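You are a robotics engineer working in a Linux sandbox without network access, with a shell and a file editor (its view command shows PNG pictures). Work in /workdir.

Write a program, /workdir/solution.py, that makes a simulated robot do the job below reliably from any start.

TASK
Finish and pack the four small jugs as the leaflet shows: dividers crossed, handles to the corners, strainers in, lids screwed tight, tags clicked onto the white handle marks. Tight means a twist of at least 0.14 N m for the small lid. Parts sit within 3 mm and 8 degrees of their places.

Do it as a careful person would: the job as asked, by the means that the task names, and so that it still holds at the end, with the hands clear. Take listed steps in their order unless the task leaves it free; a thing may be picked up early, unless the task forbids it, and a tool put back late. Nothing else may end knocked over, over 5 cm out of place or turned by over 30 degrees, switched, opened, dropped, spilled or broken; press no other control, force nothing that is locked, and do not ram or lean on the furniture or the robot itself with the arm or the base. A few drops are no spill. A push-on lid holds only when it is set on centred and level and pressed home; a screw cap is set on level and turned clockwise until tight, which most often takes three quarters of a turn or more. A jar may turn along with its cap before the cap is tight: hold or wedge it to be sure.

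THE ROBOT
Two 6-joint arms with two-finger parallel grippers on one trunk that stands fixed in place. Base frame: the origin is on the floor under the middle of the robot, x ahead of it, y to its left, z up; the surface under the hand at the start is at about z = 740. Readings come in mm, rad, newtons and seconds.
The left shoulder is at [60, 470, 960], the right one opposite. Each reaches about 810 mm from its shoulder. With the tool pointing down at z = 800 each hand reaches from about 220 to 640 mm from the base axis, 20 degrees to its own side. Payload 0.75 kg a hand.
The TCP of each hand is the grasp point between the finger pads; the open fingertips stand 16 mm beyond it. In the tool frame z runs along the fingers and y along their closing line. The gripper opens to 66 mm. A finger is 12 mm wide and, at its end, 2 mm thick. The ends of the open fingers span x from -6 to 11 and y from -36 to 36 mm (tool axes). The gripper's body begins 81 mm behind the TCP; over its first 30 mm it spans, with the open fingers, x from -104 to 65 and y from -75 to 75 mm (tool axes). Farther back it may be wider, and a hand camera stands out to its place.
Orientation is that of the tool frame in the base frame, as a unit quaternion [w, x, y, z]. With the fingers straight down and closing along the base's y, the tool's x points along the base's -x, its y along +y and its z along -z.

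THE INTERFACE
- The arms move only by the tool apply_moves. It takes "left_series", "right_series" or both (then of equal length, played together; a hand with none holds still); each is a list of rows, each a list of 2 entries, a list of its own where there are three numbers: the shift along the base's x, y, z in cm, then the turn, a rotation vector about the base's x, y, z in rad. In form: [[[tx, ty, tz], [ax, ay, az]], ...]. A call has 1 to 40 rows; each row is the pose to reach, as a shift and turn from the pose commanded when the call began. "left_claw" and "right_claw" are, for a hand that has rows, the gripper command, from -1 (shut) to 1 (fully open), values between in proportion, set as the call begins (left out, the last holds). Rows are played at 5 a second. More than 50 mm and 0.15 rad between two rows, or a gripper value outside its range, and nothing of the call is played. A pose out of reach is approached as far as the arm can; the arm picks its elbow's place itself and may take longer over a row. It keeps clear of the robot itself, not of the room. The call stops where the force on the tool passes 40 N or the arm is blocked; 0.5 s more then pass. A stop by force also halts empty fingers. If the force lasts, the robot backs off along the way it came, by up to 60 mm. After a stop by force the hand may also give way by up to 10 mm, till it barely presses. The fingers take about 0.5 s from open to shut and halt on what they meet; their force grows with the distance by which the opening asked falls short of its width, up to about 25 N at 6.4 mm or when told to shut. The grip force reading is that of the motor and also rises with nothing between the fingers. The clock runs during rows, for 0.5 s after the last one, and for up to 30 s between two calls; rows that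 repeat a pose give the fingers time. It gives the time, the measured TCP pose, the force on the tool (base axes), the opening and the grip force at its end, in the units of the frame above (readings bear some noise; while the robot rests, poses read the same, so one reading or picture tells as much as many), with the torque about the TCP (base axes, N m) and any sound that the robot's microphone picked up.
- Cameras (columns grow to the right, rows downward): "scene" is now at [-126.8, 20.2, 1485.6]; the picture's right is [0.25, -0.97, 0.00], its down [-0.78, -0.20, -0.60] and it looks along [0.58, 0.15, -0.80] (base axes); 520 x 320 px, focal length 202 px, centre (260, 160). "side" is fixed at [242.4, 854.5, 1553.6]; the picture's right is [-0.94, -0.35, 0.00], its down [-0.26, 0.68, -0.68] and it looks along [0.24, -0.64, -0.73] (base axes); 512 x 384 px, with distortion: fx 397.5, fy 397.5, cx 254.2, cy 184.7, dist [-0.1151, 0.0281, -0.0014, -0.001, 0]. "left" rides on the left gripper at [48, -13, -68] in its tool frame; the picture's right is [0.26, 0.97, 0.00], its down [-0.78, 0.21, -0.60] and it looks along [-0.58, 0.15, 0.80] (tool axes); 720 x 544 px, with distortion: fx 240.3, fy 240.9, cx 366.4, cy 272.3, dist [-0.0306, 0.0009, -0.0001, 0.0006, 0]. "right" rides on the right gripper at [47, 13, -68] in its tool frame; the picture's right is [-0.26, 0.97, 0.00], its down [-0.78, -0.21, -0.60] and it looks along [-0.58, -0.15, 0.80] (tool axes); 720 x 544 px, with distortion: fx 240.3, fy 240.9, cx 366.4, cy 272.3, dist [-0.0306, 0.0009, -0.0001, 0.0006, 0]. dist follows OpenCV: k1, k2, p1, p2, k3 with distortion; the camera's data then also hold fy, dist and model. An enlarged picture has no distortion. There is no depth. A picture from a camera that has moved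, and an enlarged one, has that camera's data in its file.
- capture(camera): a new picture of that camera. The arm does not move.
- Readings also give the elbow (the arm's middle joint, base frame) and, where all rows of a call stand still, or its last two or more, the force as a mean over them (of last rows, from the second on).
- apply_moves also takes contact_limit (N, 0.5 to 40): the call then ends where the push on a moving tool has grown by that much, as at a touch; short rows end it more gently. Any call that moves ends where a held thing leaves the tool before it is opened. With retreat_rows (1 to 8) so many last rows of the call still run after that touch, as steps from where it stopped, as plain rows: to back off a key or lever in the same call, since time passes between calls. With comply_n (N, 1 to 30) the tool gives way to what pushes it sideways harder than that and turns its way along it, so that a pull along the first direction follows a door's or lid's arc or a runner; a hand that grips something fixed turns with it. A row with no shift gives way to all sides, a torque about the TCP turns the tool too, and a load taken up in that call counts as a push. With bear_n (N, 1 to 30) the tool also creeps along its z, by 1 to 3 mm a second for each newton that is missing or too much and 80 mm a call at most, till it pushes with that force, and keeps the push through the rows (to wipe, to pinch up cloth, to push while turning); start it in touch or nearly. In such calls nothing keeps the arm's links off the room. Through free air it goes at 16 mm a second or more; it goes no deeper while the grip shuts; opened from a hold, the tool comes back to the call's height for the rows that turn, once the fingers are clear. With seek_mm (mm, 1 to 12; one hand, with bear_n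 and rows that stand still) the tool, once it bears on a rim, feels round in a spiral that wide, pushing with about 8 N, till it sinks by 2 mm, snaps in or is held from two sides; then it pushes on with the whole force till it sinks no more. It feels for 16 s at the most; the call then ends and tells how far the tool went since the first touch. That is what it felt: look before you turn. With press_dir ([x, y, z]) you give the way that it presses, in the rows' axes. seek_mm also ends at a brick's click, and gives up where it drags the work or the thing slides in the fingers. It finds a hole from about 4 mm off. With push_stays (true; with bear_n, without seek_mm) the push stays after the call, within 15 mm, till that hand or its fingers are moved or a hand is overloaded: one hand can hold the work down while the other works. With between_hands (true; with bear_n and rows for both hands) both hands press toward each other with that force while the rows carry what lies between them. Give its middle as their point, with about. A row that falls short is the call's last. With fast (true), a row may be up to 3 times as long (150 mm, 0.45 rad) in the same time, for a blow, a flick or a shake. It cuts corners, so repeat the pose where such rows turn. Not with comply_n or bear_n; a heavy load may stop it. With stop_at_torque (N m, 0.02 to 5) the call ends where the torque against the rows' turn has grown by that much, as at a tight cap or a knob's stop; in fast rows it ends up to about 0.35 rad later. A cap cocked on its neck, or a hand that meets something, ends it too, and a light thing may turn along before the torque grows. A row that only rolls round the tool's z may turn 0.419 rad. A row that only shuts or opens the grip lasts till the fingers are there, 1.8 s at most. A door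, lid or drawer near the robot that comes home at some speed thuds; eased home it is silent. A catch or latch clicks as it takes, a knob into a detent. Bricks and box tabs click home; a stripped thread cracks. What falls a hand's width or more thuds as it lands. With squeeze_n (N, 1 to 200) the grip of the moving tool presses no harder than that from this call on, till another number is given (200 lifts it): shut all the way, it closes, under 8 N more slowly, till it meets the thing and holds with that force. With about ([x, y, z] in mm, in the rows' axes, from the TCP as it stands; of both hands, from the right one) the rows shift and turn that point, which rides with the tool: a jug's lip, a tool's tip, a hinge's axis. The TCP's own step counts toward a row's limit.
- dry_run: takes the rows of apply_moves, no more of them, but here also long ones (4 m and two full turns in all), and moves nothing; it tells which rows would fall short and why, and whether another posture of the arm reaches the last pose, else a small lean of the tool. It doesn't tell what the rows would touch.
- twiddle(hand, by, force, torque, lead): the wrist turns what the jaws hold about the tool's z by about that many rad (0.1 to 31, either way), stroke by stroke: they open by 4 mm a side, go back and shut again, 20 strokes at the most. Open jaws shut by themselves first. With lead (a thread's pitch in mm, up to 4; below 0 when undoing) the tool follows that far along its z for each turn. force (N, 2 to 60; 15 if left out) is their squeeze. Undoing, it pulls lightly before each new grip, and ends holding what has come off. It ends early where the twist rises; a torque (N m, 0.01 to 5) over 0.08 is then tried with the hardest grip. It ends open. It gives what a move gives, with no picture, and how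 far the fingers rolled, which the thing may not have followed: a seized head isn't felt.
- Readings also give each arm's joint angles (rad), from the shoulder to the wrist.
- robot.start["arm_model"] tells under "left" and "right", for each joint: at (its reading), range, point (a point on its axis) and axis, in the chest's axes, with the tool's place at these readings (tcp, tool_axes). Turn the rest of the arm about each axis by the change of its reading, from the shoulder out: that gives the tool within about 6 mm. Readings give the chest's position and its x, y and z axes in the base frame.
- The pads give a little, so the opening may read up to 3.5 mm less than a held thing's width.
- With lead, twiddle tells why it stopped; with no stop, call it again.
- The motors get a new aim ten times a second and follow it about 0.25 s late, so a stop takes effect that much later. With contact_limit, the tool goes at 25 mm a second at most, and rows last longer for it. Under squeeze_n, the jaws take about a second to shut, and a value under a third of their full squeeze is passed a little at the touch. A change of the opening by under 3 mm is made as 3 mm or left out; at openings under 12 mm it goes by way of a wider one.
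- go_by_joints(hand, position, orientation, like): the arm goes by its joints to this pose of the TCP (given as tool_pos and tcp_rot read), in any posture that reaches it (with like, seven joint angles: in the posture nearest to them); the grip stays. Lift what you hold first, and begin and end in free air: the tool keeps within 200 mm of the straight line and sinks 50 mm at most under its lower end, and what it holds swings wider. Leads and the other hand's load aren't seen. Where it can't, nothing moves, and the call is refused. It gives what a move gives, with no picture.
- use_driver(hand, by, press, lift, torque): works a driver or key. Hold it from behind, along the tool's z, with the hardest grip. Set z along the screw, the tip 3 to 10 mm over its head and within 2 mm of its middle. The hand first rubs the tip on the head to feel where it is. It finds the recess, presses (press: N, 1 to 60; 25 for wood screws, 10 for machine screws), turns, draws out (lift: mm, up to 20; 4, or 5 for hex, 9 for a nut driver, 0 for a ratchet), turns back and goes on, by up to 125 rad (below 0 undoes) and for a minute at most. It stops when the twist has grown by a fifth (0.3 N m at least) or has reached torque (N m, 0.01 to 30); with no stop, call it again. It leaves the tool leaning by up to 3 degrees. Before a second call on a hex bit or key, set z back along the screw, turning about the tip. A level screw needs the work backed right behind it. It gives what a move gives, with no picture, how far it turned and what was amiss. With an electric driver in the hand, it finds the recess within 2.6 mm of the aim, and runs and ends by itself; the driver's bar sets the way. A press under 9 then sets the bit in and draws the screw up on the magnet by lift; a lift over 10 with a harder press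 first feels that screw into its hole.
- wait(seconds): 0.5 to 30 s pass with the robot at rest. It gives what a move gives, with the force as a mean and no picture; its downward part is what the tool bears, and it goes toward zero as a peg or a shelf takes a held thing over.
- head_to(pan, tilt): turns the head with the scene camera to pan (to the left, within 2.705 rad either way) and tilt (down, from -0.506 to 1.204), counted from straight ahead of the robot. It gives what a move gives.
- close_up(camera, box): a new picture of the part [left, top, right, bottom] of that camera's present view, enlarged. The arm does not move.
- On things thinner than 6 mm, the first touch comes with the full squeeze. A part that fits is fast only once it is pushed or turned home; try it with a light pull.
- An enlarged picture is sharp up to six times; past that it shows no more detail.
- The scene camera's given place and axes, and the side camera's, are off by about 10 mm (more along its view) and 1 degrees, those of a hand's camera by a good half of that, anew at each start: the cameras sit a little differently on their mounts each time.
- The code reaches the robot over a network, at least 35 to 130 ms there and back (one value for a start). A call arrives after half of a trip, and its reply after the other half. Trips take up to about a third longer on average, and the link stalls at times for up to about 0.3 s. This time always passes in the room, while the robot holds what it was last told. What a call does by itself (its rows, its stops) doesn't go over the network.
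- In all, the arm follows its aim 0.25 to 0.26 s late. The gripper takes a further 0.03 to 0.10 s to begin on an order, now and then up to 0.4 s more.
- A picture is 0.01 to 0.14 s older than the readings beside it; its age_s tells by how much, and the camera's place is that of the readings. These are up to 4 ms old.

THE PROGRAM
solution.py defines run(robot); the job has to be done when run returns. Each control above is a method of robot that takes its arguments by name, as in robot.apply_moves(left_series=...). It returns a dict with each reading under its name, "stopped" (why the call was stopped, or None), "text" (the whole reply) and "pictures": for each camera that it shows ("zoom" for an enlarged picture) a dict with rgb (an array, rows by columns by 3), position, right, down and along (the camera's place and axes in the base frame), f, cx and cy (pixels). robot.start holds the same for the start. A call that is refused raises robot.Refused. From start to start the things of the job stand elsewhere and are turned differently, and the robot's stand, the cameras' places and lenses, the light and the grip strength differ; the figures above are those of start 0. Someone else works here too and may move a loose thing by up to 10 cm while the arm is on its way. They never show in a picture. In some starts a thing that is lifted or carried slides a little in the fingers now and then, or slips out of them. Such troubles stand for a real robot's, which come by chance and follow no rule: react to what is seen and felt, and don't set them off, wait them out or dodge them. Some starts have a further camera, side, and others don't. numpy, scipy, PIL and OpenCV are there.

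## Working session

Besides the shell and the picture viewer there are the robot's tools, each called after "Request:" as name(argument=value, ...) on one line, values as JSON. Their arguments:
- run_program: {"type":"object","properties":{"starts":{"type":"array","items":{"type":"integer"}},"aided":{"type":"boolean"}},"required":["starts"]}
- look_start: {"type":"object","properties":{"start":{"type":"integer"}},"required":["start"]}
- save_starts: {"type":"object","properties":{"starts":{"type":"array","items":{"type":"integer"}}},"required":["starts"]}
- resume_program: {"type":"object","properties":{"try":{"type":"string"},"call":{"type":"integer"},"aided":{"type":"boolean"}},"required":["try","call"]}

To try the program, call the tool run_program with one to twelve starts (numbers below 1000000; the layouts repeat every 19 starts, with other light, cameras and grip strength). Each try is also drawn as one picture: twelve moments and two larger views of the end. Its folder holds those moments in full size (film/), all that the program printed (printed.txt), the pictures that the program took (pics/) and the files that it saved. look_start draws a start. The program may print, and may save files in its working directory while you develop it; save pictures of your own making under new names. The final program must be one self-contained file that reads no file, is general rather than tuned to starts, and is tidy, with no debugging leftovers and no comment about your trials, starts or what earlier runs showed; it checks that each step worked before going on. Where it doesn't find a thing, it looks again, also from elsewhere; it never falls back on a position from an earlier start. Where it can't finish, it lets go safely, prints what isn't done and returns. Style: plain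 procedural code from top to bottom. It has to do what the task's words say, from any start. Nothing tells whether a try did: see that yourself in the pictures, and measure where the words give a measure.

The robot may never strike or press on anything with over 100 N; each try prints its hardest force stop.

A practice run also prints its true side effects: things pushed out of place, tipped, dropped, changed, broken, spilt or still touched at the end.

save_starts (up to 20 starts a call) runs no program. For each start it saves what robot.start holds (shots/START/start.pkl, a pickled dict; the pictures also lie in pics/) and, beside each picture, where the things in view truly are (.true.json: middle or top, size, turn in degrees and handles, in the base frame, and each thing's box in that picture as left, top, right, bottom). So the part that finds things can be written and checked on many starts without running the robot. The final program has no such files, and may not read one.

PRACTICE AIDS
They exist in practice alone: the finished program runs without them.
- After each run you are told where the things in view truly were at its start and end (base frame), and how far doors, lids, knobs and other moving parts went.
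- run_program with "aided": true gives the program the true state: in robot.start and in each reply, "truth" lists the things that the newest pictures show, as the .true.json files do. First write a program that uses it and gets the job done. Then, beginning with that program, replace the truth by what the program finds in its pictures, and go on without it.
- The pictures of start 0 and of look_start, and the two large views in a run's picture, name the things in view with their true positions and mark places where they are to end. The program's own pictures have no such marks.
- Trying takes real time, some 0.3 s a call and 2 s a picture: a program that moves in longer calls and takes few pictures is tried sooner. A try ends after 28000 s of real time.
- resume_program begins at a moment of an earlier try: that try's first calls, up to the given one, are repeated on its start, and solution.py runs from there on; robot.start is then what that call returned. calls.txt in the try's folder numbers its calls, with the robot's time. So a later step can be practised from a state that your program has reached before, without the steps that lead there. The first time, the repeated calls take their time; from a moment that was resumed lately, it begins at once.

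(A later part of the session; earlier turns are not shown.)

```bash
cd /workdir && cat src/40_shapes.py src/45_find.py src/50_calibrate.py
```

```text
# ---------------------------------------------------------------- shapes

TIP = 16.0                      # the fingertips' z in the tool's frame
PAD_BACK, PAD_FRONT = -1.55, 8.4
PAD = (PAD_BACK + PAD_FRONT) / 2


def finger_section(depth):
    """The corners of the left finger at a depth behind its tip, with the fingers shut."""
    return [(x, y, TIP - depth) for x in (PAD_BACK - 0.356 * depth, PAD_FRONT + 0.2 * depth)
            for y in (0.1 * depth, 1.9 + 0.443 * depth)]


FINGER_CORNERS = (finger_section(0) + finger_section(62),
                  finger_section(34) + finger_section(62) + [(x, y, z) for x, z in ((26, -32), (26, -48), (20, -81), (-22, -81))
                                                             for y in (7, 32)])
FINGER = {side: [hull(np.array(corners) * (1, side, 1)) for corners in FINGER_CORNERS] for side in (1, -1)}
HAND_BODY = (((-35, -75, -111), (35, 75, -81)), ((-104, -25, -135), (-35, 25, -85)), ((30, -28, -90), (68, 28, -56)),
             ((-45, -45, -230), (45, 45, -111)))
BODY = [box(*corners) for corners in HAND_BODY]


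def hand_solids(pose, opening, whole):
    return [(FINGER[side], pose @ shift(y=side * opening / 2)) for side in (1, -1)] + [(BODY, pose)] * whole


def finger_outline(opening):
    rows = []
    for side in (1, -1):
        near, far, farther = ((np.array(finger_section(depth)) + (0, opening / 2, 0)) * (1, side, 1) for depth in (0, 28, 50))
        rows += [segment(near[3], far[3], (0.3, side, 0.3), "dark", 2), segment(near[0], farther[0], (-1, -side, 0), "dark", 3),
                 segment(near[0], near[2], (0, -side, 1), "dark", 1.5)]
    return np.concatenate(rows)


def facing(eye, half, step):
    """Angles round a turned shape on the side toward the eye."""
    return np.degrees(np.arctan2(eye[1], eye[0])) + np.arange(-half, half + 1, step)


# Each thing has its origin in the middle of its foot; a tag and the rail have it in the middle of their top.
OUTER, INNER, WALL_TOP, FLOOR = 125.5, 121.5, 100.0, 4.0
CARD_LENGTH, CARD_HEIGHT, CARD_HALF, FLAP = 120.0, 90.0, 1.5, 28.0
RIM, NECK, SEAT, MARK, CELL = 172.3, 157.5, 105.2, (-52.0, 0.0, 169.6), 53.8
JUG_BODY = ((0, 41), (7, 43.4), (30, 44), (50, 43.9), (70, 43.3), (90, 42), (110, 38.9), (132, 31.3))
CAP_LOW, CAP_TOP, STRAINER_TOP, CLIP = 13.4, 26.0, 54.0, 2.5
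LEVER = [(3.9, 5.7, 29.5), (-32, 7.1, 31), (-41, 5.8, 31), (-43.9, 3, 31)]
LEVER += [(x, -y, z) for x, y, z in LEVER[::-1]]


def carton_outline(eye):
    rows = [polygon(rectangle((-OUTER, OUTER), (-OUTER, OUTER), WALL_TOP), "card top", 7),
            polygon(rectangle((-INNER, INNER), (-INNER, INNER), WALL_TOP), "bright", 7, -1)]
    for out in radial((0, 90, 180, 270)):
        if eye @ out > OUTER + 30:
            along = OUTER * np.cross(UP, out)
            rows.append(segment(OUTER * out - along, OUTER * out + along, -UP, "card", 14))
    return np.concatenate(rows)


def divider_outline(flap, eye):
    """flap: the side (1 or -1) to which the flap at +x is folded; 1 has its slot above, -1 below."""
    rows = []
    for end in (1, -1):
        x, inner, y = end * CARD_LENGTH, end * (CARD_LENGTH - 2 * CARD_HALF), end * flap
        for side in (1, -1):
            rows.append(segment((6 * end, side * CARD_HALF, CARD_HEIGHT), (inner, side * CARD_HALF, CARD_HEIGHT),
                                (0, side, 0), "card top", 5))
            if side * eye[1] > 20:
                rows.append(segment((6 * end, side * CARD_HALF, 0), (inner, side * CARD_HALF, 0), -UP, "any", 8))
        if flap > 0:
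            rows.append(segment((5.5 * end, -1, CARD_HEIGHT), (5.5 * end, 1, CARD_HEIGHT), (-end, 0, 0), "card top", 0.4))
        else:
            near = np.copysign(CARD_HALF, eye[1])
            rows.append(segment((2 * end, near, 8), (2 * end, near, 44), (-end, 0, 0), "bright", 4))
        corners = ((x, -y * CARD_HALF), (x, y * FLAP), (inner, y * FLAP), (inner, y * CARD_HALF))
        for a, b, out in zip(corners, corners[1:], ((end, 0, 0), (0, y, 0), (-end, 0, 0))):
            rows.append(segment((*a, CARD_HEIGHT), (*b, CARD_HEIGHT), out, "card top", 2.5))
        for corner, first, second in zip(corners, ((0, -y), (end, 0), (0, y)), ((end, 0), (0, y), (-end, 0))):
            shows = np.array([first, second]) @ (eye[:2] - corner) > 0
            if shows[0] != shows[1]:
                rows.append(segment((*corner, 3), (*corner, CARD_HEIGHT - 3), (*np.add(first, second), 0), "any", 6))
    return np.concatenate(rows)


def divider_solids(flap):
    return [box((-CARD_LENGTH, -CARD_HALF, 0), (CARD_LENGTH, CARD_HALF, CARD_HEIGHT))] + [
        box((end * (CARD_LENGTH - 2 * CARD_HALF), 0, 0), (end * CARD_LENGTH, end * flap * FLAP, CARD_HEIGHT))
        for end in (1, -1)]


def jug_outline(eye):
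    angles, near = np.arange(0, 360, 8.0), facing(eye, 64, 8)
    rows = [circle(29.3, RIM, angles[(angles > 30) & (angles < 330) & (abs(angles - 180) > 16)], "grey top"),
            circle(22.8, RIM, angles[5:-4], "bright", (-1, 0)), circle(15.3, NECK, angles[::2], "dark"),
            flanks(((141, 29.5), (169, 29.5)), eye, "grey", 5), flanks(JUG_BODY[1:], eye, "pink", 6),
            circle(30.4, 132.4, near, "pink", (0, 1)), circle(43.4, 7, near, "pink", (0, -1)),
            polygon(rectangle((-56.5, -47.4), (-6.35, 6.35), MARK[2]), "bright", 3)]
    for side in (1, -1):
        rows.append(segment((-32, 7 * side, 167), (-64, 7 * side, 167), (0, side, 0), "grey top", 3))
        if abs(eye[1]) < 0.3 * abs(eye[0] + 79):
            rows.append(segment((-79, 7 * side, 65), (-79, 7 * side, 145), (0, side, 0), "grey", 8))
    return np.concatenate(rows)


def lid_outline(eye):
    angles = np.arange(0, 360, 8.0)
    rows = [circle(29.5, CAP_TOP, angles[abs(angles - 180) > 20], "bright"), polygon(LEVER, "grey", 2.5),
            flanks(((CAP_LOW + 1, 29.5), (CAP_TOP - 2, 29.5)), eye, "red", 3), flanks(((1, 22.2), (12, 22.2)), eye, "grey", 3)]
    if eye[2] < np.hypot(*eye[:2]):
        rows.append(circle(29.5, CAP_LOW, facing(eye, 64, 8), "red", (0, -1)))
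    return np.concatenate(rows)


def strainer_outline(eye):
    angles = np.arange(0, 360, 10.0)
    return np.concatenate([circle(21.2, STRAINER_TOP, angles, "any"), circle(12.7, STRAINER_TOP, angles[::2], "any"),
                           flanks(((4, 13.8), (46, 13.8)), eye, "grey", 3)])


def tag_outline(eye):
    rows = [polygon(rectangle((-4.05, 4.05), (-10.65, 10.65), 0), "yellow", 1.5),
            segment((-4.05, -10.65, -21.6), (4.05, -10.65, -21.6), -UP, "yellow", 2)]
    rows += [segment((4.05 * side, -10.65, -3), (4.05 * side, -10.65, -21), (side, 0, 0), "yellow", 2) for side in (1, -1)]
    if eye[1] < -30:
        out = radial(np.arange(110, 431, 10))[:, (0, 2, 1)]
        rows.append(edge(18 * out + (0, -10.7, -37.1), np.cross(out, (0, 1, 0)), out, "any"))
    return np.concatenate(rows)


def rail_outline(eye):
    return np.concatenate([polygon(rectangle((-123, 123), (-7, 7), 0), "grey top", 5)])


OUTLINES = {"carton": carton_outline, "divider": lambda eye: divider_outline(1, eye),
            "cross divider": lambda eye: divider_outline(-1, eye), "jug": jug_outline, "lid": lid_outline,
            "strainer": strainer_outline, "tag": tag_outline, "rail": rail_outline}
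SOLIDS = {"carton": [hull(carry(turn("z", angle), list(itertools.product((INNER, OUTER), (-OUTER, OUTER), (0, WALL_TOP)))))
                     for angle in (0, 90, 180, 270)],
          "divider": divider_solids(1), "cross divider": divider_solids(-1),
          "jug": [turned(*JUG_BODY[1::2], (0, 42)), turned((132, 29.5), (156, 29.5)), box((-84, -7, 58), (-74.5, 7, 152)),
                  hull([(x, y, z) for x, z in ((-28, 169), (-65, 169), (-79, 162), (-84, 150), (-28, 152)) for y in (7, -7)]),
                  hull([(44, 0, RIM), (26, 13, RIM), (26, -13, RIM), (28, 0, 152)])]
                 + [turned((156, 26), (156, 29.3), (RIM, 26), (RIM, 29.3), angles=(a, a + 20, a + 40)) for a in range(0, 360, 40)],
          "lid": [turned((0, 22.2), (CAP_LOW, 22.2)), turned((CAP_LOW, 29.5), (CAP_TOP, 29.5)), box((-43.9, -6, 27), (3.9, 6, 30.5))],
          "strainer": [turned((0, 12), (3, 13.8), (52, 13.8)), turned((52.3, 21.2), (STRAINER_TOP, 21.2))],
          "tag": [box((-4, -10.65, -CLIP), (4, 10.65, 0)), box((-4, -10.65, -21.6), (4, -8.2, 0)), box((-4, 8.2, -14), (4, 10.65, 0)),
                  hull([(18 * x, y, 18 * z - 37.1) for x, z, _ in radial(range(0, 360, 30)) for y in (-10.7, -8.7)])],
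          "rail": [box((-123, -7, -9), (123, 7, 0))] + [box((110 * end, -9, -66), (128 * end, 9, -9)) for end in (1, -1)]}
# The height of each kind's top face above its origin, and of its origin above the table at the start.
TOPS = {"carton": (WALL_TOP, 0), "divider": (CARD_HEIGHT, 0), "cross divider": (CARD_HEIGHT, 0), "jug": (RIM, 0),
        "lid": (CAP_TOP, 0), "strainer": (STRAINER_TOP, 0), "tag": (0, 68.0), "rail": (0, 68.0 - CLIP)}


# ---------------------------------------------------------------- finding things

def top_outline(kind):
    """The level edges at the top of a thing."""
    rows = OUTLINES[kind](1000 * UP)
    rows = rows[(np.abs(rows[:, 2] - TOPS[kind][0]) < 6) & (np.abs(rows[:, 5]) < 0.3)]
    return rows[::len(rows) // 90 + 1]


def edge_maps(view, colours, grid, blur):
    """Over a level grid, how well the picture shows an edge of each pair of colours that faces each of 16 ways."""
    pixels = project(view, grid)
    right, down = slopes_at(view, pixels, blur)
    by_x, by_y = (np.nan_to_num(np.gradient(pixels, axis=axis)).astype(np.float32) for axis in (0, 1))
    both = np.einsum("ijk,ijk->ij", right, right) + np.einsum("ijk,ijk->ij", down, down) + 1e-5
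    maps = np.zeros((len(colours), 16, *both.shape), np.float32)
    for way, (x, y, _) in enumerate(radial(np.arange(8) * 22.5).astype(np.float32)):
        along = unit(x * by_y - y * by_x)
        step = right * along[..., 1:] - down * along[..., :1]
        size = np.sqrt(np.einsum("ijk,ijk->ij", step, step))
        strength = (size ** 2 / both) ** 2 * size / (size + 0.12)
        for k, pair in enumerate(colours.astype(np.float32)):
            first, second = step @ pair[:3] / (size + 1e-4), step @ pair[3:] / (size + 1e-4)
            maps[k, way] = strength * np.clip(5 * np.maximum(first, second) - 0.5, 0, 1)
            maps[k, way + 8] = strength * np.clip(-5 * np.minimum(first, second) - 0.5, 0, 1)
    return maps


def candidates(views, kind, z, low, high, yaws, step=2.0):
    """Poses of a kind with its origin at a height, inside an area, best first with their scores."""
    rows = top_outline(kind)
    border = int(np.linalg.norm(rows[:, :2], axis=1).max() / step) + 2
    xs, ys = (np.arange(a - border * step, b + border * step, step) for a, b in zip(low, high))
    grid = np.stack(np.meshgrid(xs, ys, [z + TOPS[kind][0]], indexing="ij"), -1)[:, :, 0]
    colours, which = np.unique(rows[:, 9:], axis=0, return_inverse=True)
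    total, weight = 0.0, np.full(grid.shape[:2], 0.3, np.float32)
    for view in views:
        coarse = grid[::3, ::3].reshape(-1, 3)
        shown = in_sight(view, {"kind": kind}, shift(z=-999), coarse).reshape(grid[::3, ::3].shape[:2])
        shown = cv2.resize(shown.astype(np.float32), None, fx=3, fy=3)[:len(xs), :len(ys)]
        if shown.mean() > 0.08:
            away = np.linalg.norm(grid - view["pose"][:3, 3], axis=-1)
            trust = shown * np.minimum(1, (view["focus"][0] / away) ** 2).astype(np.float32)
            blur = max(0.8, round(0.4 * step * view["focus"][0] / away[shown > 0].min()))
            total = total + trust * edge_maps(view, colours, grid, blur)
            weight += trust
    if np.ndim(total) == 0:
        return []
    total /= weight
    best = np.zeros((2, len(xs) - 2 * border, len(ys) - 2 * border), np.float32)
    for yaw in yaws:
        placed = moved(turn("z", yaw), rows)
        across = np.cross(placed[:, 3:6], UP)
        across *= np.sign((across * placed[:, 6:9]).sum(1, keepdims=True))
        ways = np.round(np.degrees(np.arctan2(across[:, 1], across[:, 0])) / 22.5).astype(int) % 16
        score = np.zeros_like(best[0])
        for colour, way, (i, j) in zip(which.ravel(), ways, np.round(placed[:, :2] / step).astype(int) + border):
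            score += total[colour, way, i:i + score.shape[0], j:j + score.shape[1]]
        best[1][score > best[0]] = yaw
        best[0] = np.maximum(best[0], score)
    found = []
    for _ in range(8):
        i, j = np.unravel_index(best[0].argmax(), best[0].shape)
        found.append((standing(xs[i + border], ys[j + border], z, best[1, i, j]), best[0, i, j] / len(rows)))
        cv2.circle(best[0], (int(j), int(i)), int(min(border, 40 / step)), 0, -1)
    return found


# ---------------------------------------------------------------- calibration

# Places of the tool (x, y, z, yaw, lean, toward) from which the hand cameras see the table from many sides.
SURVEY = {"left": ((380, 40, 1015, -32, 18, -139), (372, 0, 1000, -26, 25, -98), (420, 200, 1000, 40, 20, 0),
                   (550, 165, 985, 14, 12, -22), (540, 227, 992, -93, 19, 53), (384, 208, 1047, -81, 28, 8),
                   (460, 450, 1000, -22, 24, -90), (524, 495, 1000, -33, 23, -53), (420, 540, 1060, 5, 5, 0)),
          "right": ((331, -132, 944, 41, 6, -22), (411, -73, 941, 79, 11, 13), (506, -135, 922, 8, 29, 121),
                    (521, -153, 905, 72, 17, -38), (510, -284, 1012, 61, 27, 55), (390, -172, 1028, -2, 18, -43))}
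REST = {"left": pointing((260, 520, 1080), 0), "right": pointing((250, -440, 1020), 0)}


def adjust_mount(hand, views):
    """Sets a hand camera's mount so that the fingers are where its pictures show them."""
    fingers, arm = {"kind": "fingers", "pose": np.eye(4)}, world[hand]
    for reach, step in ((18, 1.5), (1.5, 0.5)):
        own = [dict(view, pose=arm["mount"]) for view in views]
        grid = np.arange(-reach, reach + 0.1, step)
        shifts = np.array(list(itertools.product(grid, grid, grid)))
        total = sum(scores(view, fingers, np.eye(4), shifts, 1.6 * step) for view in own)
        arm["mount"] = shift(*-shifts[total.argmax()]) @ arm["mount"]
    nudge, information, found = fit([dict(view, pose=arm["mount"]) for view in views], fingers, (3, 3, 3, 0.5, 0.5, 0.5), 1.5)
    if found < 0.4:
        raise Trouble("the %s camera does not show its fingers" % hand)
    arm["mount"] = inverse(twist(nudge)) @ arm["mount"]
    return information / len(views)


def calibrate():
    """Measures how the joints' readings and the hand cameras' mounts are off."""
    views, known = [], {}
    for hand in HANDS:
        follow(hand, arc(hand, tool(hand), REST[hand]))
    for hand in HANDS:
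        for k, place in enumerate(SURVEY[hand]):
            follow(hand, arc(hand, tool(hand), pointing(place[:3], *place[3:])), claw=-0.1 if k % 3 == 1 else 1.0)
            views.append(look(hand))
        follow(hand, arc(hand, tool(hand), REST[hand]), claw=1.0)
        known[hand] = adjust_mount(hand, [view for view in views if view["camera"] == hand])
    errors, fitting = adjust_arms(views, known)
    if fitting < 200:
        raise Trouble("the hand cameras show too little to measure the arms")
    for hand, error in zip(HANDS, errors):
        world[hand]["zero"] = np.radians(error[:6])
        world[hand]["mount"] = twist(error[6:]) @ world[hand]["mount"]
        trace("mount", hand, between(world[hand]["given mount"], world[hand]["mount"]))  # DBG
    for view in views:
        hand = view["camera"]
        view["tools"][hand] = chain(hand, view["joints"] + world[hand]["zero"])[2]
        view["pose"] = view["tools"][hand] @ world[hand]["mount"]
    return views
```

```bash
cd /workdir && cat src/55_space.py src/58_locate.py
```

```text
# ---------------------------------------------------------------- room to move

DOTS = {kind: dotted(solids, 4) for kind, solids in SOLIDS.items()}
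LOAD_DOTS = {kind: dotted(solids, 8) for kind, solids in SOLIDS.items()}
FINGER_DOTS, BODY_DOTS = dotted(FINGER[1], 5), dotted(BODY, 12)
ROOMY = 30.0


def things(*kinds):
    return [thing for thing in world["things"] if thing["kind"] in kinds]


def rests_on(thing, support):
    return thing is not None and (thing is support or rests_on(thing["on"], support))


def other_hand(hand):
    return HANDS[1 - HANDS.index(hand)]


def hand_dots(hand, pose, opening):
    """Balls (x, y, z, radius) that make up a hand and its forearm."""
    finger = FINGER_DOTS + (0, opening / 2, 0)
    elbow, wrist = chain(hand, joints_for(hand, pose))[0][2:4]
    parts = ((carry(pose, np.r_[finger, finger * (1, -1, 1)]), 0), (carry(pose, BODY_DOTS), 3),
             (np.linspace(elbow, wrist, 12), 40))
    return np.concatenate([np.c_[dots, np.full(len(dots), radius)] for dots, radius in parts])


def obstacles(hand, *skipped):
    """What a hand has to keep clear of: the things that it doesn't hold, and the other hand."""
    dots = [carry(thing["pose"], DOTS[thing["kind"]]) for thing in world["things"]
            if not any(thing is one for one in skipped + (world[hand]["held"],))]
    other = other_hand(hand)
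    dots.append(hand_dots(other, tool(other), gap(other))[:, :3])
    return cKDTree(np.concatenate(dots), balanced_tree=False, compact_nodes=False)


def clearance(tree, balls):
    near = tree.query(balls[:, :3], distance_upper_bound=ROOMY + 40)[0]
    return min(ROOMY, (np.minimum(near, balls[:, 2] - TABLE) - balls[:, 3]).min())


def room(hand, pose, opening, tree):
    """The clearance of a hand at a pose, along with what it holds."""
    balls, held = hand_dots(hand, pose, opening), world[hand]["held"]
    if held:
        dots = carry(pose @ held["grasp"], LOAD_DOTS[held["kind"]])
        balls = np.r_[balls, np.c_[dots, np.zeros(len(dots))]]
    return clearance(tree, balls)


def within_reach(hand, pose, inward=0.0):
    """A pose, drawn toward the shoulder as far as is needed to reach it."""
    back = -radial(bearing(hand, carry(pose, (0, 0, -HAND_LENGTH))))[0]
    for distance in np.arange(inward, inward + 200, 4):
        if leeway(hand, shift(*distance * back) @ pose) > 0:
            break
    return shift(*distance * back) @ pose


def clear_above(hand, pose):
    """A pose, raised till the hand and its load have room there."""
    tree = obstacles(hand)
    for rise in range(0, 240, 15):
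        raised = within_reach(hand, shift(z=rise) @ pose)
        if room(hand, raised, gap(hand), tree) >= 20:
            break
    return raised


def route(hand, goal, opening):
    """Tool poses that lead to a goal up, across and down, with 20 mm of room or else as much as there is."""
    start, tree = tool(hand), obstacles(hand)
    ends = [(pose[:3, 3], room(hand, pose, opening, tree)) for pose in (start, goal)]
    lowest, best, most = min(start[2, 3], goal[2, 3]), None, 3.0
    for inward, rise in itertools.product((0, 100), (0, 30, 60, 100, 140, 180, 220, 260, 300)):
        up, over = (within_reach(hand, shift(z=max(0, lowest + rise - pose[2, 3])) @ pose, inward) for pose in (start, goal))
        poses = line(start, up) + arc(hand, up, over) + [over] + line(over, goal, 20)
        joints = np.degrees([joints_for(hand, pose) for pose in poses])
        if np.abs(np.diff(joints, axis=0)).max() > 40 or min(leeway(hand, pose) for pose in poses) < -3:
            continue
        least = 20.0
        for pose in poses[::-1]:
            free = room(hand, pose, opening, tree)
            if free < min(at_end - 2 + 0.25 * np.linalg.norm(pose[:3, 3] - place) for place, at_end in ends):
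                least = min(least, free)
            if least <= most:
                break
        if least > most:
            best, most = poses, least + 1
        if most > 20:
            break
    if best is None:
        raise Trouble("the %s hand finds no free way" % hand)
    trace("route", hand, len(best), float(most), [float(free) for _, free in ends])  # DBG
    return best


def travel(hand, goal, opening=None):
    """Takes the tool to a pose round whatever is in the way, setting the fingers' opening as it goes."""
    if opening is None:
        follow(hand, route(hand, goal, gap(hand)))
    else:
        follow(hand, route(hand, goal, max(opening, gap(hand))), claw=opening / 33 - 1)


def rest(hand):
    if np.linalg.norm(between(tool(hand), REST[hand])[:3]) > 30:
        travel(hand, REST[hand])


# ---------------------------------------------------------------- keeping track of the things

ROUND = np.arange(0, 360, 10)
# For each kind: how many there are, the turns that are searched, and the least score of a find.
STOCK = {"carton": (1, np.arange(-45, 45, 1), 0.3), "divider": (1, np.arange(-180, 0, 1), 0.3),
         "cross divider": (1, np.arange(-180, 0, 1), 0.3), "jug": (4, ROUND, 0.28), "lid": (4, ROUND, 0.25),
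         "strainer": (4, (0,), 0.4), "rail": (1, np.arange(-110, -70, 1), 0.3), "tag": (4, (-90,), 0.22)}
WORKTOP = np.array([(260, -400), (780, 740)])
LOOKOUTS = {"left": ((420, 560, 1060, 20, 5, 20), (560, 560, 1060, 0, 12, 0), (480, 330, 1080, -30, 10, -30),
                     (380, 120, 1020, -50, 15, -50)),
            "right": ((380, -280, 960, 10, 0, 0), (400, -60, 960, 50, 8, 50), (560, -240, 980, 20, 12, 20),
                      (560, -110, 980, 40, 20, 40))}


def relocate(thing, pose):
    """Gives a thing a new pose; what rests on it goes along."""
    change = pose @ inverse(thing["pose"])
    for other in world["things"]:
        if rests_on(other, thing):
            other["pose"] = twist(untwist(change @ other["pose"]))


def unclaimed(found, kind, but=None):
    """Those of the candidates that are good enough, and not where another thing of the sort is known to be."""
    sort = ("divider", "cross divider") if "divider" in kind else (kind,)
    taken = [thing["pose"][:2, 3] for thing in things(*sort) if thing is not but]
    return [pose for pose, score in found
            if score > STOCK[kind][2] and all(np.linalg.norm(pose[:2, 3] - place) > 25 for place in taken)]


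def refine(views, thing):
    """Fits a standing thing to the views that show it best."""
    def shown(view):
        return len(drawn(view, thing, thing["pose"])) / np.linalg.norm(view["pose"][:3, 3] - thing["pose"][:3, 3])

    views = sorted(views, key=shown)[-5:]
    pose = nudged(thing["pose"], fit(views, thing, (3, 3, 3, 0.1, 0.1, 3), 4)[0])
    thing["pose"] = standing(*pose[:3, 3], yaw_of(pose))


def take_stock(views):
    """Finds all things of the job; where some are missing, it looks again from elsewhere."""
    for attempt in range(3):
        for kind, (count, yaws, _) in STOCK.items():
            area = WORKTOP
            if kind == "tag":
                area = [rail["pose"][:2, 3] + ((-20, -140), (20, 140)) for rail in things("rail")]
                area = area[0] if area else None
            if len(things(kind)) < count and area is not None:
                found = candidates(views, kind, TABLE + TOPS[kind][1], *area, yaws)
                trace("found", kind, *["(%d %d %d: %.2f)" % (p[0, 3], p[1, 3], yaw_of(p), s) for p, s in found[:count + 2]])  # DBG
                for pose in unclaimed(found, kind)[:count - len(things(kind))]:
                    thing = {"kind": kind, "pose": pose, "on": None}
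                    world["things"].append(thing)
                    refine(views, thing)
        missing = [kind for kind in STOCK if len(things(kind)) < STOCK[kind][0]]
        if not missing:
            return
        views = []
        for hand in HANDS:
            for place in LOOKOUTS[hand]:
                lookout = within_reach(hand, pointing(place[:3], *place[3:]), 50 * attempt)
                follow(hand, arc(hand, tool(hand), lookout))
                views.append(look(hand))
            follow(hand, arc(hand, tool(hand), REST[hand]))
    raise Trouble("not found: " + ", ".join(missing))


def bounds(thing, pose, margin):
    dots = LOAD_DOTS[thing["kind"]]
    return carry(pose, list(itertools.product(*zip(dots.min(0) - margin, dots.max(0) + margin))))


def holder(thing):
    return next((hand for hand in HANDS if world[hand]["held"] is thing), None)


def put(view, thing, pose):
    """Notes where a view shows a thing."""
    hand = holder(thing)
    if hand:
        thing["grasp"] = inverse(view["tools"][hand]) @ pose
    relocate(thing, pose)


def match(view, thing, reach, yaws):
    """Moves a thing to where a view shows it, if that is within reach (mm) of where it was thought to be."""
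    before, held = pose_in(view, thing), holder(thing)
    pose, best = before, 0.0
    for searching in (False, True):
        put(view, thing, before)
        if searching:
            put(view, thing, nudged(before, search([view], thing, reach, yaws, 1.5 if reach > 4 else 1.0)[0]))
        nudge, _, found = fit([view], thing, (2, 2, 2, 3, 3, 3) if held else (3, 3, 0.8, 0.15, 0.15, 3), 2.5)
        if found > max(best + 0.03, 0.45):
            pose, best = nudged(thing["pose"], nudge), found
        if found > 0.92:
            break
    trace("match", thing["kind"], pose[:3, 3], float(yaw_of(pose)), float(tilt_of(pose)), "by", between(before, pose), "found", float(best), float(found))  # DBG
    put(view, thing, pose if held else standing(*pose[:3, 3], yaw_of(pose)))
    return best > 0


def spot(hand, thing, reach=8.0):
    """Takes a close look at a standing thing; tells whether it is near where it was thought to be."""
    yaws = {"jug": (-8, -4, 0, 4, 8), "lid": (-12, -6, 0, 6, 12), "strainer": (0,), "tag": (0,)}.get(thing["kind"], (-1.5, -0.7, 0, 0.7, 1.5))
    return match(look(hand, bounds(thing, thing["pose"], reach)), thing, reach, yaws)


def find_again(hand, thing):
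    """Searches for a thing that has been moved, first from here and then from other places."""
    kind, place = thing["kind"], thing["pose"][:3, 3].copy()
    z = TABLE + TOPS[kind][1]
    for k in range(6):
        if k:
            heading = bearing(hand, place) + (0, 0, 40, -40, 0, 60)[k]
            above = (place[0], place[1], max(z + TOPS[kind][0] + 130 + 15 * k, 960))
            travel(hand, clear_above(hand, pointing(above, heading, 10, heading)))
        view = look(hand)
        found = candidates([view], kind, z, place[:2] - 130 - 25 * k, place[:2] + 130 + 25 * k, STOCK[kind][1])
        trace("found", kind, *["(%d %d %d: %.2f)" % (p[0, 3], p[1, 3], yaw_of(p), s) for p, s in found[:5]])  # DBG
        before = thing["pose"]
        for pose in unclaimed(found, kind, thing)[:2]:
            relocate(thing, pose)
            if match(view, thing, 4, (0,)):
                return
            relocate(thing, before)
    raise Trouble("a %s is not to be found" % kind)


def in_place(hand, thing, within=3.0):
    """Looks for a thing; tells whether it was within so many mm of where it was thought to be."""
    before = thing["pose"]
    if not spot(hand, thing):
        if holder(thing):
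            raise Trouble("the %s is not in the hand" % thing["kind"])
        find_again(hand, thing)
    return np.linalg.norm((thing["pose"] - before)[:2, 3]) < within


def check_hold(hand):
    """Measures how the held thing sits in the fingers."""
    thing = world[hand]["held"]
    view = look(hand, bounds(thing, tool(hand) @ thing["grasp"], 5))
    for _ in range(2):
        pose = pose_in(view, thing)
        nudge, _, found = fit([view], thing, (2, 2, 2, 3, 3, 3), 3.5)
        put(view, thing, nudged(pose, nudge))
    trace("hold", thing["kind"], "pose", thing["pose"][:3, 3], float(yaw_of(thing["pose"])), "tilt", float(tilt_of(thing["pose"])), "found", float(found))  # DBG
    return found > 0.4
```

```bash
cd /workdir && cat src/60_grasp.py src/65_relay.py src/70_dividers.py src/72_jugs.py src/74_strainers.py
```

```text
# ---------------------------------------------------------------- choosing grasps

# For each kind, its width between the fingers and the opening with which they come.
WIDTHS = {"carton": (4, 24), "divider": (3, 22), "cross divider": (3, 22), "jug": (59, 66), "lid": (59, 66),
          "strainer": (42.4, 56), "tag": (21.3, 35)}
HOVER = 55.0


def pinch(point, yaw, lean, depth, x):
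    """The tool's pose that has a point between the pads, so far behind the tips and at the tool's x."""
    return pointing(point, yaw, lean, yaw) @ shift(-x, 0, depth - TIP)


def grasps(kind):
    """The tool's poses for holding a kind, in its frame, each with a cost."""
    leans = (0, 8, -8, 16, -16, 24, 32)
    if "divider" in kind:
        flap = 1 if kind == "divider" else -1
        spots = [((x * end, 0, CARD_HEIGHT - 8), 0, x / 30) for x in (28, 50, 75, 98) for end in (1, -1)]
        spots += [((end * (CARD_LENGTH - CARD_HALF), end * flap * 17, CARD_HEIGHT - 8), 90, 4) for end in (1, -1)]
        depth = 12
    elif kind == "jug":
        spots, depth = [((0, 0, RIM - 10), yaw, abs(yaw) / 20) for yaw in (0, 15, -15, 30, -30)], 12
    elif kind == "lid":
        spots, depth = [((0, 0, CAP_LOW + 7.5), yaw, abs(yaw) / 40) for yaw in (0, 25, -25, 50, -50)], 3.5
    elif kind == "strainer":
        spots, depth = [((0, 0, STRAINER_TOP - 1), yaw, 0) for yaw in range(0, 180, 30)], 5
    else:
        spots, depth = [((0, 0, -5), 0, 0)], 4
    return [(pinch(point, yaw + flip, lean, depth, 0 if kind == "lid" and not lean else PAD), cost + abs(lean) / 10)
            for point, yaw, cost in spots for flip in (0, 180) for lean in leans]


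def reach_cost(hand, pose, rise):
    """How awkward a pose is for the arm, also when raised; infinite where it is out of reach."""
    spare = min(leeway(hand, pose), leeway(hand, shift(z=rise) @ pose))
    return np.inf if spare < 0 else max(0, 16 - spare) / 6


def room_cost(hand, pose, opening, tree):
    free = min(clearance(tree, hand_dots(hand, shift(z=z) @ pose, opening)) for z in (0, 25))
    return np.inf if free < 3.5 else max(0, 14 - free) / 3


def best_grasp(hand, thing, start, goals, rise, extra=lambda grasp: 0):
    """The cheapest way for a hand to take a thing from a pose to one of the goals: cost, grasp and goal.

    rise: from how high above it the goal is approached; extra: a grasp's further cost.
    The cost is infinite where there is no way.
    """
    width, opening = WIDTHS[thing["kind"]]
    tree, options, best = obstacles(hand, thing), [], (np.inf, None, None)
    for grasp, cost in grasps(thing["kind"]):
        cost += reach_cost(hand, start @ grasp, 35) + extra(grasp)
        if cost < np.inf:
            ends = sorted((reach_cost(hand, goal @ grasp, rise), k) for k, goal in enumerate(goals))
            options.append((cost, grasp, ends))
    for cost, grasp, ends in sorted(options, key=lambda option: option[0] + option[2][0][0]):
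        if cost + ends[0][0] >= best[0]:
            break
        cost += room_cost(hand, start @ grasp, opening, tree)
        for end, k in ends:
            if cost + end < best[0]:
                total = cost + end + room_cost(hand, goals[k] @ grasp, min(opening, width + 8), tree)
                best = min(best, (total, grasp, goals[k]), key=lambda option: option[0])
    return best


# ---------------------------------------------------------------- picking up and setting down

def above(hand, pose, height):
    return within_reach(hand, shift(z=height) @ pose)


def force(hand):
    return np.array(world["reply"][hand + "_ft_force"])


def held_up(hand):
    """Whether the tool stays where it is under a light push downward."""
    start, joints = tool(hand)[2, 3], joints_now(hand)
    for _ in range(3):
        if force(hand)[2] > 8:
            break
        play(hand, [shift(z=-3) @ world[hand]["aim"]] * 2)
        if start - tool(hand)[2, 3] > 1.5:
            learn(hand, joints_now(hand) - joints)
            return False
    return True


def lower(hand, pose, point=(0, 0, 0), step=10.0, beyond=0.0):
    """Goes down to a pose, or so many mm beyond, in corrected steps; gives the height that is left.

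    Where it is held up, the arm eases off and stays.
    """
    arm = world[hand]
    for _ in range(30):
        height, bands = tool(hand)[2, 3] - pose[2, 3], (arm["bias"].copy(), arm["way"].copy())
        if height + beyond < 1.5:
            break
        down = min(step, height + beyond, max(4.0, height - 1) if beyond else step)
        down = height + beyond if height + beyond - down < 3 else down
        servo(hand, shift(z=height - down) @ pose, point)
        if height - (tool(hand)[2, 3] - pose[2, 3]) < 0.3 * down and down > 3 and held_up(hand):
            height = tool(hand)[2, 3] - pose[2, 3]
            arm["bias"], arm["way"] = bands
            drive(hand, [command(hand, joints_now(hand), arm["way"])])
            return height
        if down < 3:
            break
    return tool(hand)[2, 3] - pose[2, 3]


def shut_on(hand, thing, grasp):
    """Shuts the fingers; tells whether they hold the thing."""
    if abs(grip(hand, 0) - WIDTHS[thing["kind"]][0] + 1.5) > 3.5:
        return False
    if holder(thing):
        world[holder(thing)]["held"] = None
    world[hand]["held"], thing["on"] = thing, None
    held = inverse(tool(hand)) @ thing["pose"]
    thing["grasp"] = shift(y=-carry(held @ grasp, (PAD, 0, TIP))[1]) @ held
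    return True


def close_on(hand, thing, grasp):
    """Brings the fingers round a thing and shuts them; False if it was elsewhere or is not held."""
    opening = WIDTHS[thing["kind"]][1]
    sunk = TOPS[thing["kind"]][0] - carry(grasp, (PAD, 0, TIP))[2]
    travel(hand, above(hand, thing["pose"] @ grasp, sunk + HOVER), opening)
    if not in_place(hand, thing, 9):
        return False
    go(hand, above(hand, thing["pose"] @ grasp, sunk + 20), 15)
    if not in_place(hand, thing, 4):
        return False
    servo(hand, shift(z=sunk + 10) @ thing["pose"] @ grasp)
    settle(hand, shift(z=sunk + 7) @ thing["pose"] @ grasp, 1.3)
    if lower(hand, thing["pose"] @ grasp) < 4 and shut_on(hand, thing, grasp):
        return True
    grip(hand, opening)
    go(hand, above(hand, tool(hand), sunk + HOVER), 15)
    return False


def let_go(hand, opening, rise):
    """Opens the fingers and draws them straight up."""
    thing, world[hand]["held"] = world[hand]["held"], None
    if thing:
        thing["pose"] = standing(*thing["pose"][:3, 3], yaw_of(thing["pose"]))
    if grip(hand, opening) < opening - 3:
        go(hand, shift(z=6) @ tool(hand))
        grip(hand, opening)
    go(hand, above(hand, tool(hand), rise), 8)


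def holding(hand, pose):
    """The tool's pose that has the held thing at a pose."""
    return pose @ inverse(world[hand]["held"]["grasp"])


def pick(hand, thing, plan):
    """Takes a thing up with the grasp that the plan gives, and gives the plan's goal."""
    for _ in range(6):
        cost, grasp, goal = plan()
        if cost == np.inf:
            break
        trace("PICK", hand, thing["kind"], float(cost), grasp[:3, 3], "lean", float(tilt_of(grasp)), "yaw", float(yaw_of(grasp)))  # DBG
        if close_on(hand, thing, grasp):
            return goal
    raise Trouble("the %s hand could not take a %s" % (hand, thing["kind"]))


# ---------------------------------------------------------------- bringing small parts to the left hand

HANDY = 6.0                     # the highest cost of a grasp that the left hand takes without help


def stages(thing):
    """Free places that both arms reach."""
    if thing["kind"] == "tag":
        rail = things("rail")[0]["pose"]
        poses = [rail @ standing(x, 0, CLIP, yaw) for x in (-88, -81) for yaw in (0, 180)]
    else:
        poses = [standing(x, y, thing["pose"][2, 3], 0) for x in range(305, 420, 20) for y in range(-60, 41, 20)]
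    others = cKDTree(np.concatenate([carry(other["pose"], DOTS[other["kind"]]) for other in world["things"]
                                     if other is not thing and other["kind"] != "rail"]))
    free = [pose for pose in poses if others.query(carry(pose, LOAD_DOTS[thing["kind"]]))[0].min() > 14]
    return sorted(free, key=lambda pose: pose[0, 3] + 2 * abs(pose[1, 3] + 25))[:12]


def hover(hand, pose_of, support=None):
    """Carries the held thing to a pose that hangs on its hold and on its support, and looks at both there."""
    for _ in range(4):
        travel(hand, within_reach(hand, holding(hand, pose_of())))
        if not check_hold(hand):
            raise Trouble("the %s is not in the hand" % world[hand]["held"]["kind"])
        if support is None or in_place(hand, support):
            return


def bring_near(thing, plan):
    """The right hand sets a thing down where the left one can take it."""
    rest("left")
    yaws = (0,) if thing["kind"] == "tag" else range(0, 360, 45)
    places = stages(thing)
    if not places:
        raise Trouble("there is no room to pass on a %s" % thing["kind"])
    stage = min(places, key=lambda pose: plan(pose)[0])
    stage = pick("right", thing, lambda: best_grasp("right", thing, thing["pose"], [stage @ turn("z", yaw) for yaw in yaws], 35))
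    go("right", above("right", tool("right"), 35), 10)
    hover("right", lambda: shift(z=35) @ stage)
    foot = thing["grasp"][:3, 3]
    settle("right", holding("right", shift(z=28) @ stage), 1.0 if thing["kind"] == "tag" else 3.0, foot)
    lower("right", holding("right", stage), foot)
    thing["pose"] = shift(z=stage[2, 3] - thing["pose"][2, 3]) @ thing["pose"]
    let_go("right", WIDTHS[thing["kind"]][1], 50)
    in_place("right", thing)
    rest("right")


def fetch(kind, goals, rise, extra=lambda grasp: 0):
    """The left hand takes the nearest loose thing of a kind for one of the goals; gives the thing and that goal."""
    def plan(start):
        return best_grasp("left", thing, start, goals(), rise, extra)

    loose = [thing for thing in things(kind) if thing["on"] is None]
    thing = min(loose, key=lambda one: (min(HANDY, best_grasp("left", one, one["pose"], goals(), rise, extra)[0]),
                                        -one["pose"][1, 3]))
    trace("PLAN", kind, thing["pose"][:3, 3], float(plan(thing["pose"])[0]))  # DBG
    if plan(thing["pose"])[0] > HANDY:
        bring_near(thing, plan)
    goal = pick("left", thing, lambda: plan(thing["pose"]))
    go("left", above("left", tool("left"), 35), 10)
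    return thing, goal


# ---------------------------------------------------------------- dividers

def divider_places(divider):
    first = -90 if divider["kind"] == "divider" else 0
    return [things("carton")[0]["pose"] @ standing(0, 0, FLOOR, first + flip) for flip in (0, 180)]


def fetch_divider(divider):
    """The right hand takes a divider by one end and passes it to the left one, which holds it near its middle."""
    meetings = [standing(340, 30, 885, yaw) for yaw in (90, -90)]

    def by_near_end(grasp):
        pads = carry(grasp, (PAD, 0, 4))
        return 0 if abs(pads[0]) > 90 and carry(divider["pose"], pads)[1] < divider["pose"][1, 3] else np.inf

    pick("right", divider, lambda: best_grasp("right", divider, divider["pose"], meetings, 0, by_near_end))
    go("right", above("right", tool("right"), 30), 10)
    check_hold("right")
    travel("right", holding("right", min(meetings, key=lambda pose: holding("right", pose)[1, 3])))
    check_hold("right")
    place = pick("left", divider, lambda: best_grasp("left", divider, divider["pose"], divider_places(divider), 110))
    let_go("right", 24, 45)
    rest("right")
    return place


def insert_divider(divider, place):
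    """One lower corner goes in first and is set against its wall; then the other one follows."""
    carton = things("carton")[0]
    local = inverse(carton["pose"]) @ place

    def posed(along, height, tilt):
        corner = shift(CARD_LENGTH)
        return holding("left", carton["pose"] @ local @ shift(along, 0, height) @ corner @ turn("y", tilt) @ inverse(corner))

    rim = WALL_TOP - FLOOR
    for _ in range(4):
        travel("left", posed(-5, rim + 25, 4))
        check_hold("left")
        if in_place("left", carton):
            break
    foot = carry(divider["grasp"], (0, 0, 0))
    settle("left", posed(-5, rim + 10, 4), 1.2, foot)
    lower("left", posed(-5, rim - 8, 4), foot)
    settle("left", posed(1.5, rim - 10, 4), 1.0, foot, 3)
    look("left")  # DBG
    servo("left", posed(1.5, rim - 12, 2), foot)
    servo("left", posed(1.5, rim - 14, 0), foot)
    look("left")  # DBG
    left = lower("left", posed(0, 0, 0), foot, 14, 6)
    trace("LEFT", float(left))  # DBG
    let_go("left", 16, 70)
    divider["on"] = carton
    spot("left", carton)
    spot("left", divider)
    trace("RESULT", between(carton["pose"] @ local, divider["pose"]))  # DBG


# ---------------------------------------------------------------- jugs

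# The cells in the order of filling, farthest from the left arm first, as places in the carton.
CELLS = [standing(CELL * x, CELL * y, FLOOR, np.degrees(np.arctan2(-y, -x))) for x, y in ((1, -1), (1, 1), (-1, -1), (-1, 1))]


def pack_jug(cell):
    carton = things("carton")[0]
    rim = WALL_TOP - FLOOR

    def plan(jug):
        return best_grasp("left", jug, jug["pose"], [carton["pose"] @ cell], rim + 12)

    def posed(inward, height):
        return holding("left", carton["pose"] @ cell @ shift(inward, 0, height))

    jug = min((jug for jug in things("jug") if jug["on"] is None), key=lambda jug: plan(jug)[0])
    pick("left", jug, lambda: plan(jug))
    go("left", above("left", tool("left"), 30), 8)
    check_hold("left")
    for _ in range(4):
        travel("left", within_reach("left", posed(3.5, rim + 22)))
        check_hold("left")
        if in_place("left", carton):
            break
    foot = jug["grasp"][:3, 3]
    settle("left", posed(3.5, rim + 8), 2.0, foot)
    lower("left", posed(3.5, 20), foot, 16)
    check_hold("left")
    spot("left", carton)
    servo("left", posed(1, 11), foot)
    settle("left", posed(0, 5), 0.8, foot, 10, 2.5)
    trace("LEFT", between(carton["pose"] @ cell, jug["pose"]))  # DBG
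    jug["pose"] = shift(z=carton["pose"][2, 3] + FLOOR - jug["pose"][2, 3]) @ jug["pose"]
    let_go("left", 66, 75)
    jug["on"] = carton
    spot("left", carton)
    spot("left", jug)
    trace("RESULT", between(carton["pose"] @ cell, jug["pose"]))  # DBG


# ---------------------------------------------------------------- strainers

def put_strainer(jug):
    """The strainer's body is led into the neck; its flange is let go just over the rim."""
    strainer, goal = fetch("strainer", lambda: [jug["pose"] @ standing(0, 0, SEAT + 33, yaw) for yaw in range(0, 360, 30)], 35)
    yaw = yaw_of(inverse(jug["pose"]) @ goal)

    def posed(z):
        return jug["pose"] @ standing(0, 0, z, yaw)

    hover("left", lambda: posed(RIM + 14), jug)
    foot = strainer["grasp"][:3, 3]
    release = RIM + 4 - carry(inverse(strainer["grasp"]), finger_section(0))[:, 2].min()
    settle("left", holding("left", posed(NECK + 10)), 1.0, foot, level=7)
    look("left", bounds(strainer, strainer["pose"], 10))  # DBG
    left = lower("left", holding("left", posed(release)), foot)
    trace("LEFT", float(left), between(posed(release), strainer["pose"]))  # DBG
    look("left", bounds(strainer, strainer["pose"], 10))  # DBG
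    let_go("left", 52, 45)
    strainer["pose"], strainer["on"] = posed(SEAT), jug
    spot("left", jug)
    spot("left", strainer)
    trace("RESULT", between(posed(SEAT), strainer["pose"]))  # DBG
```

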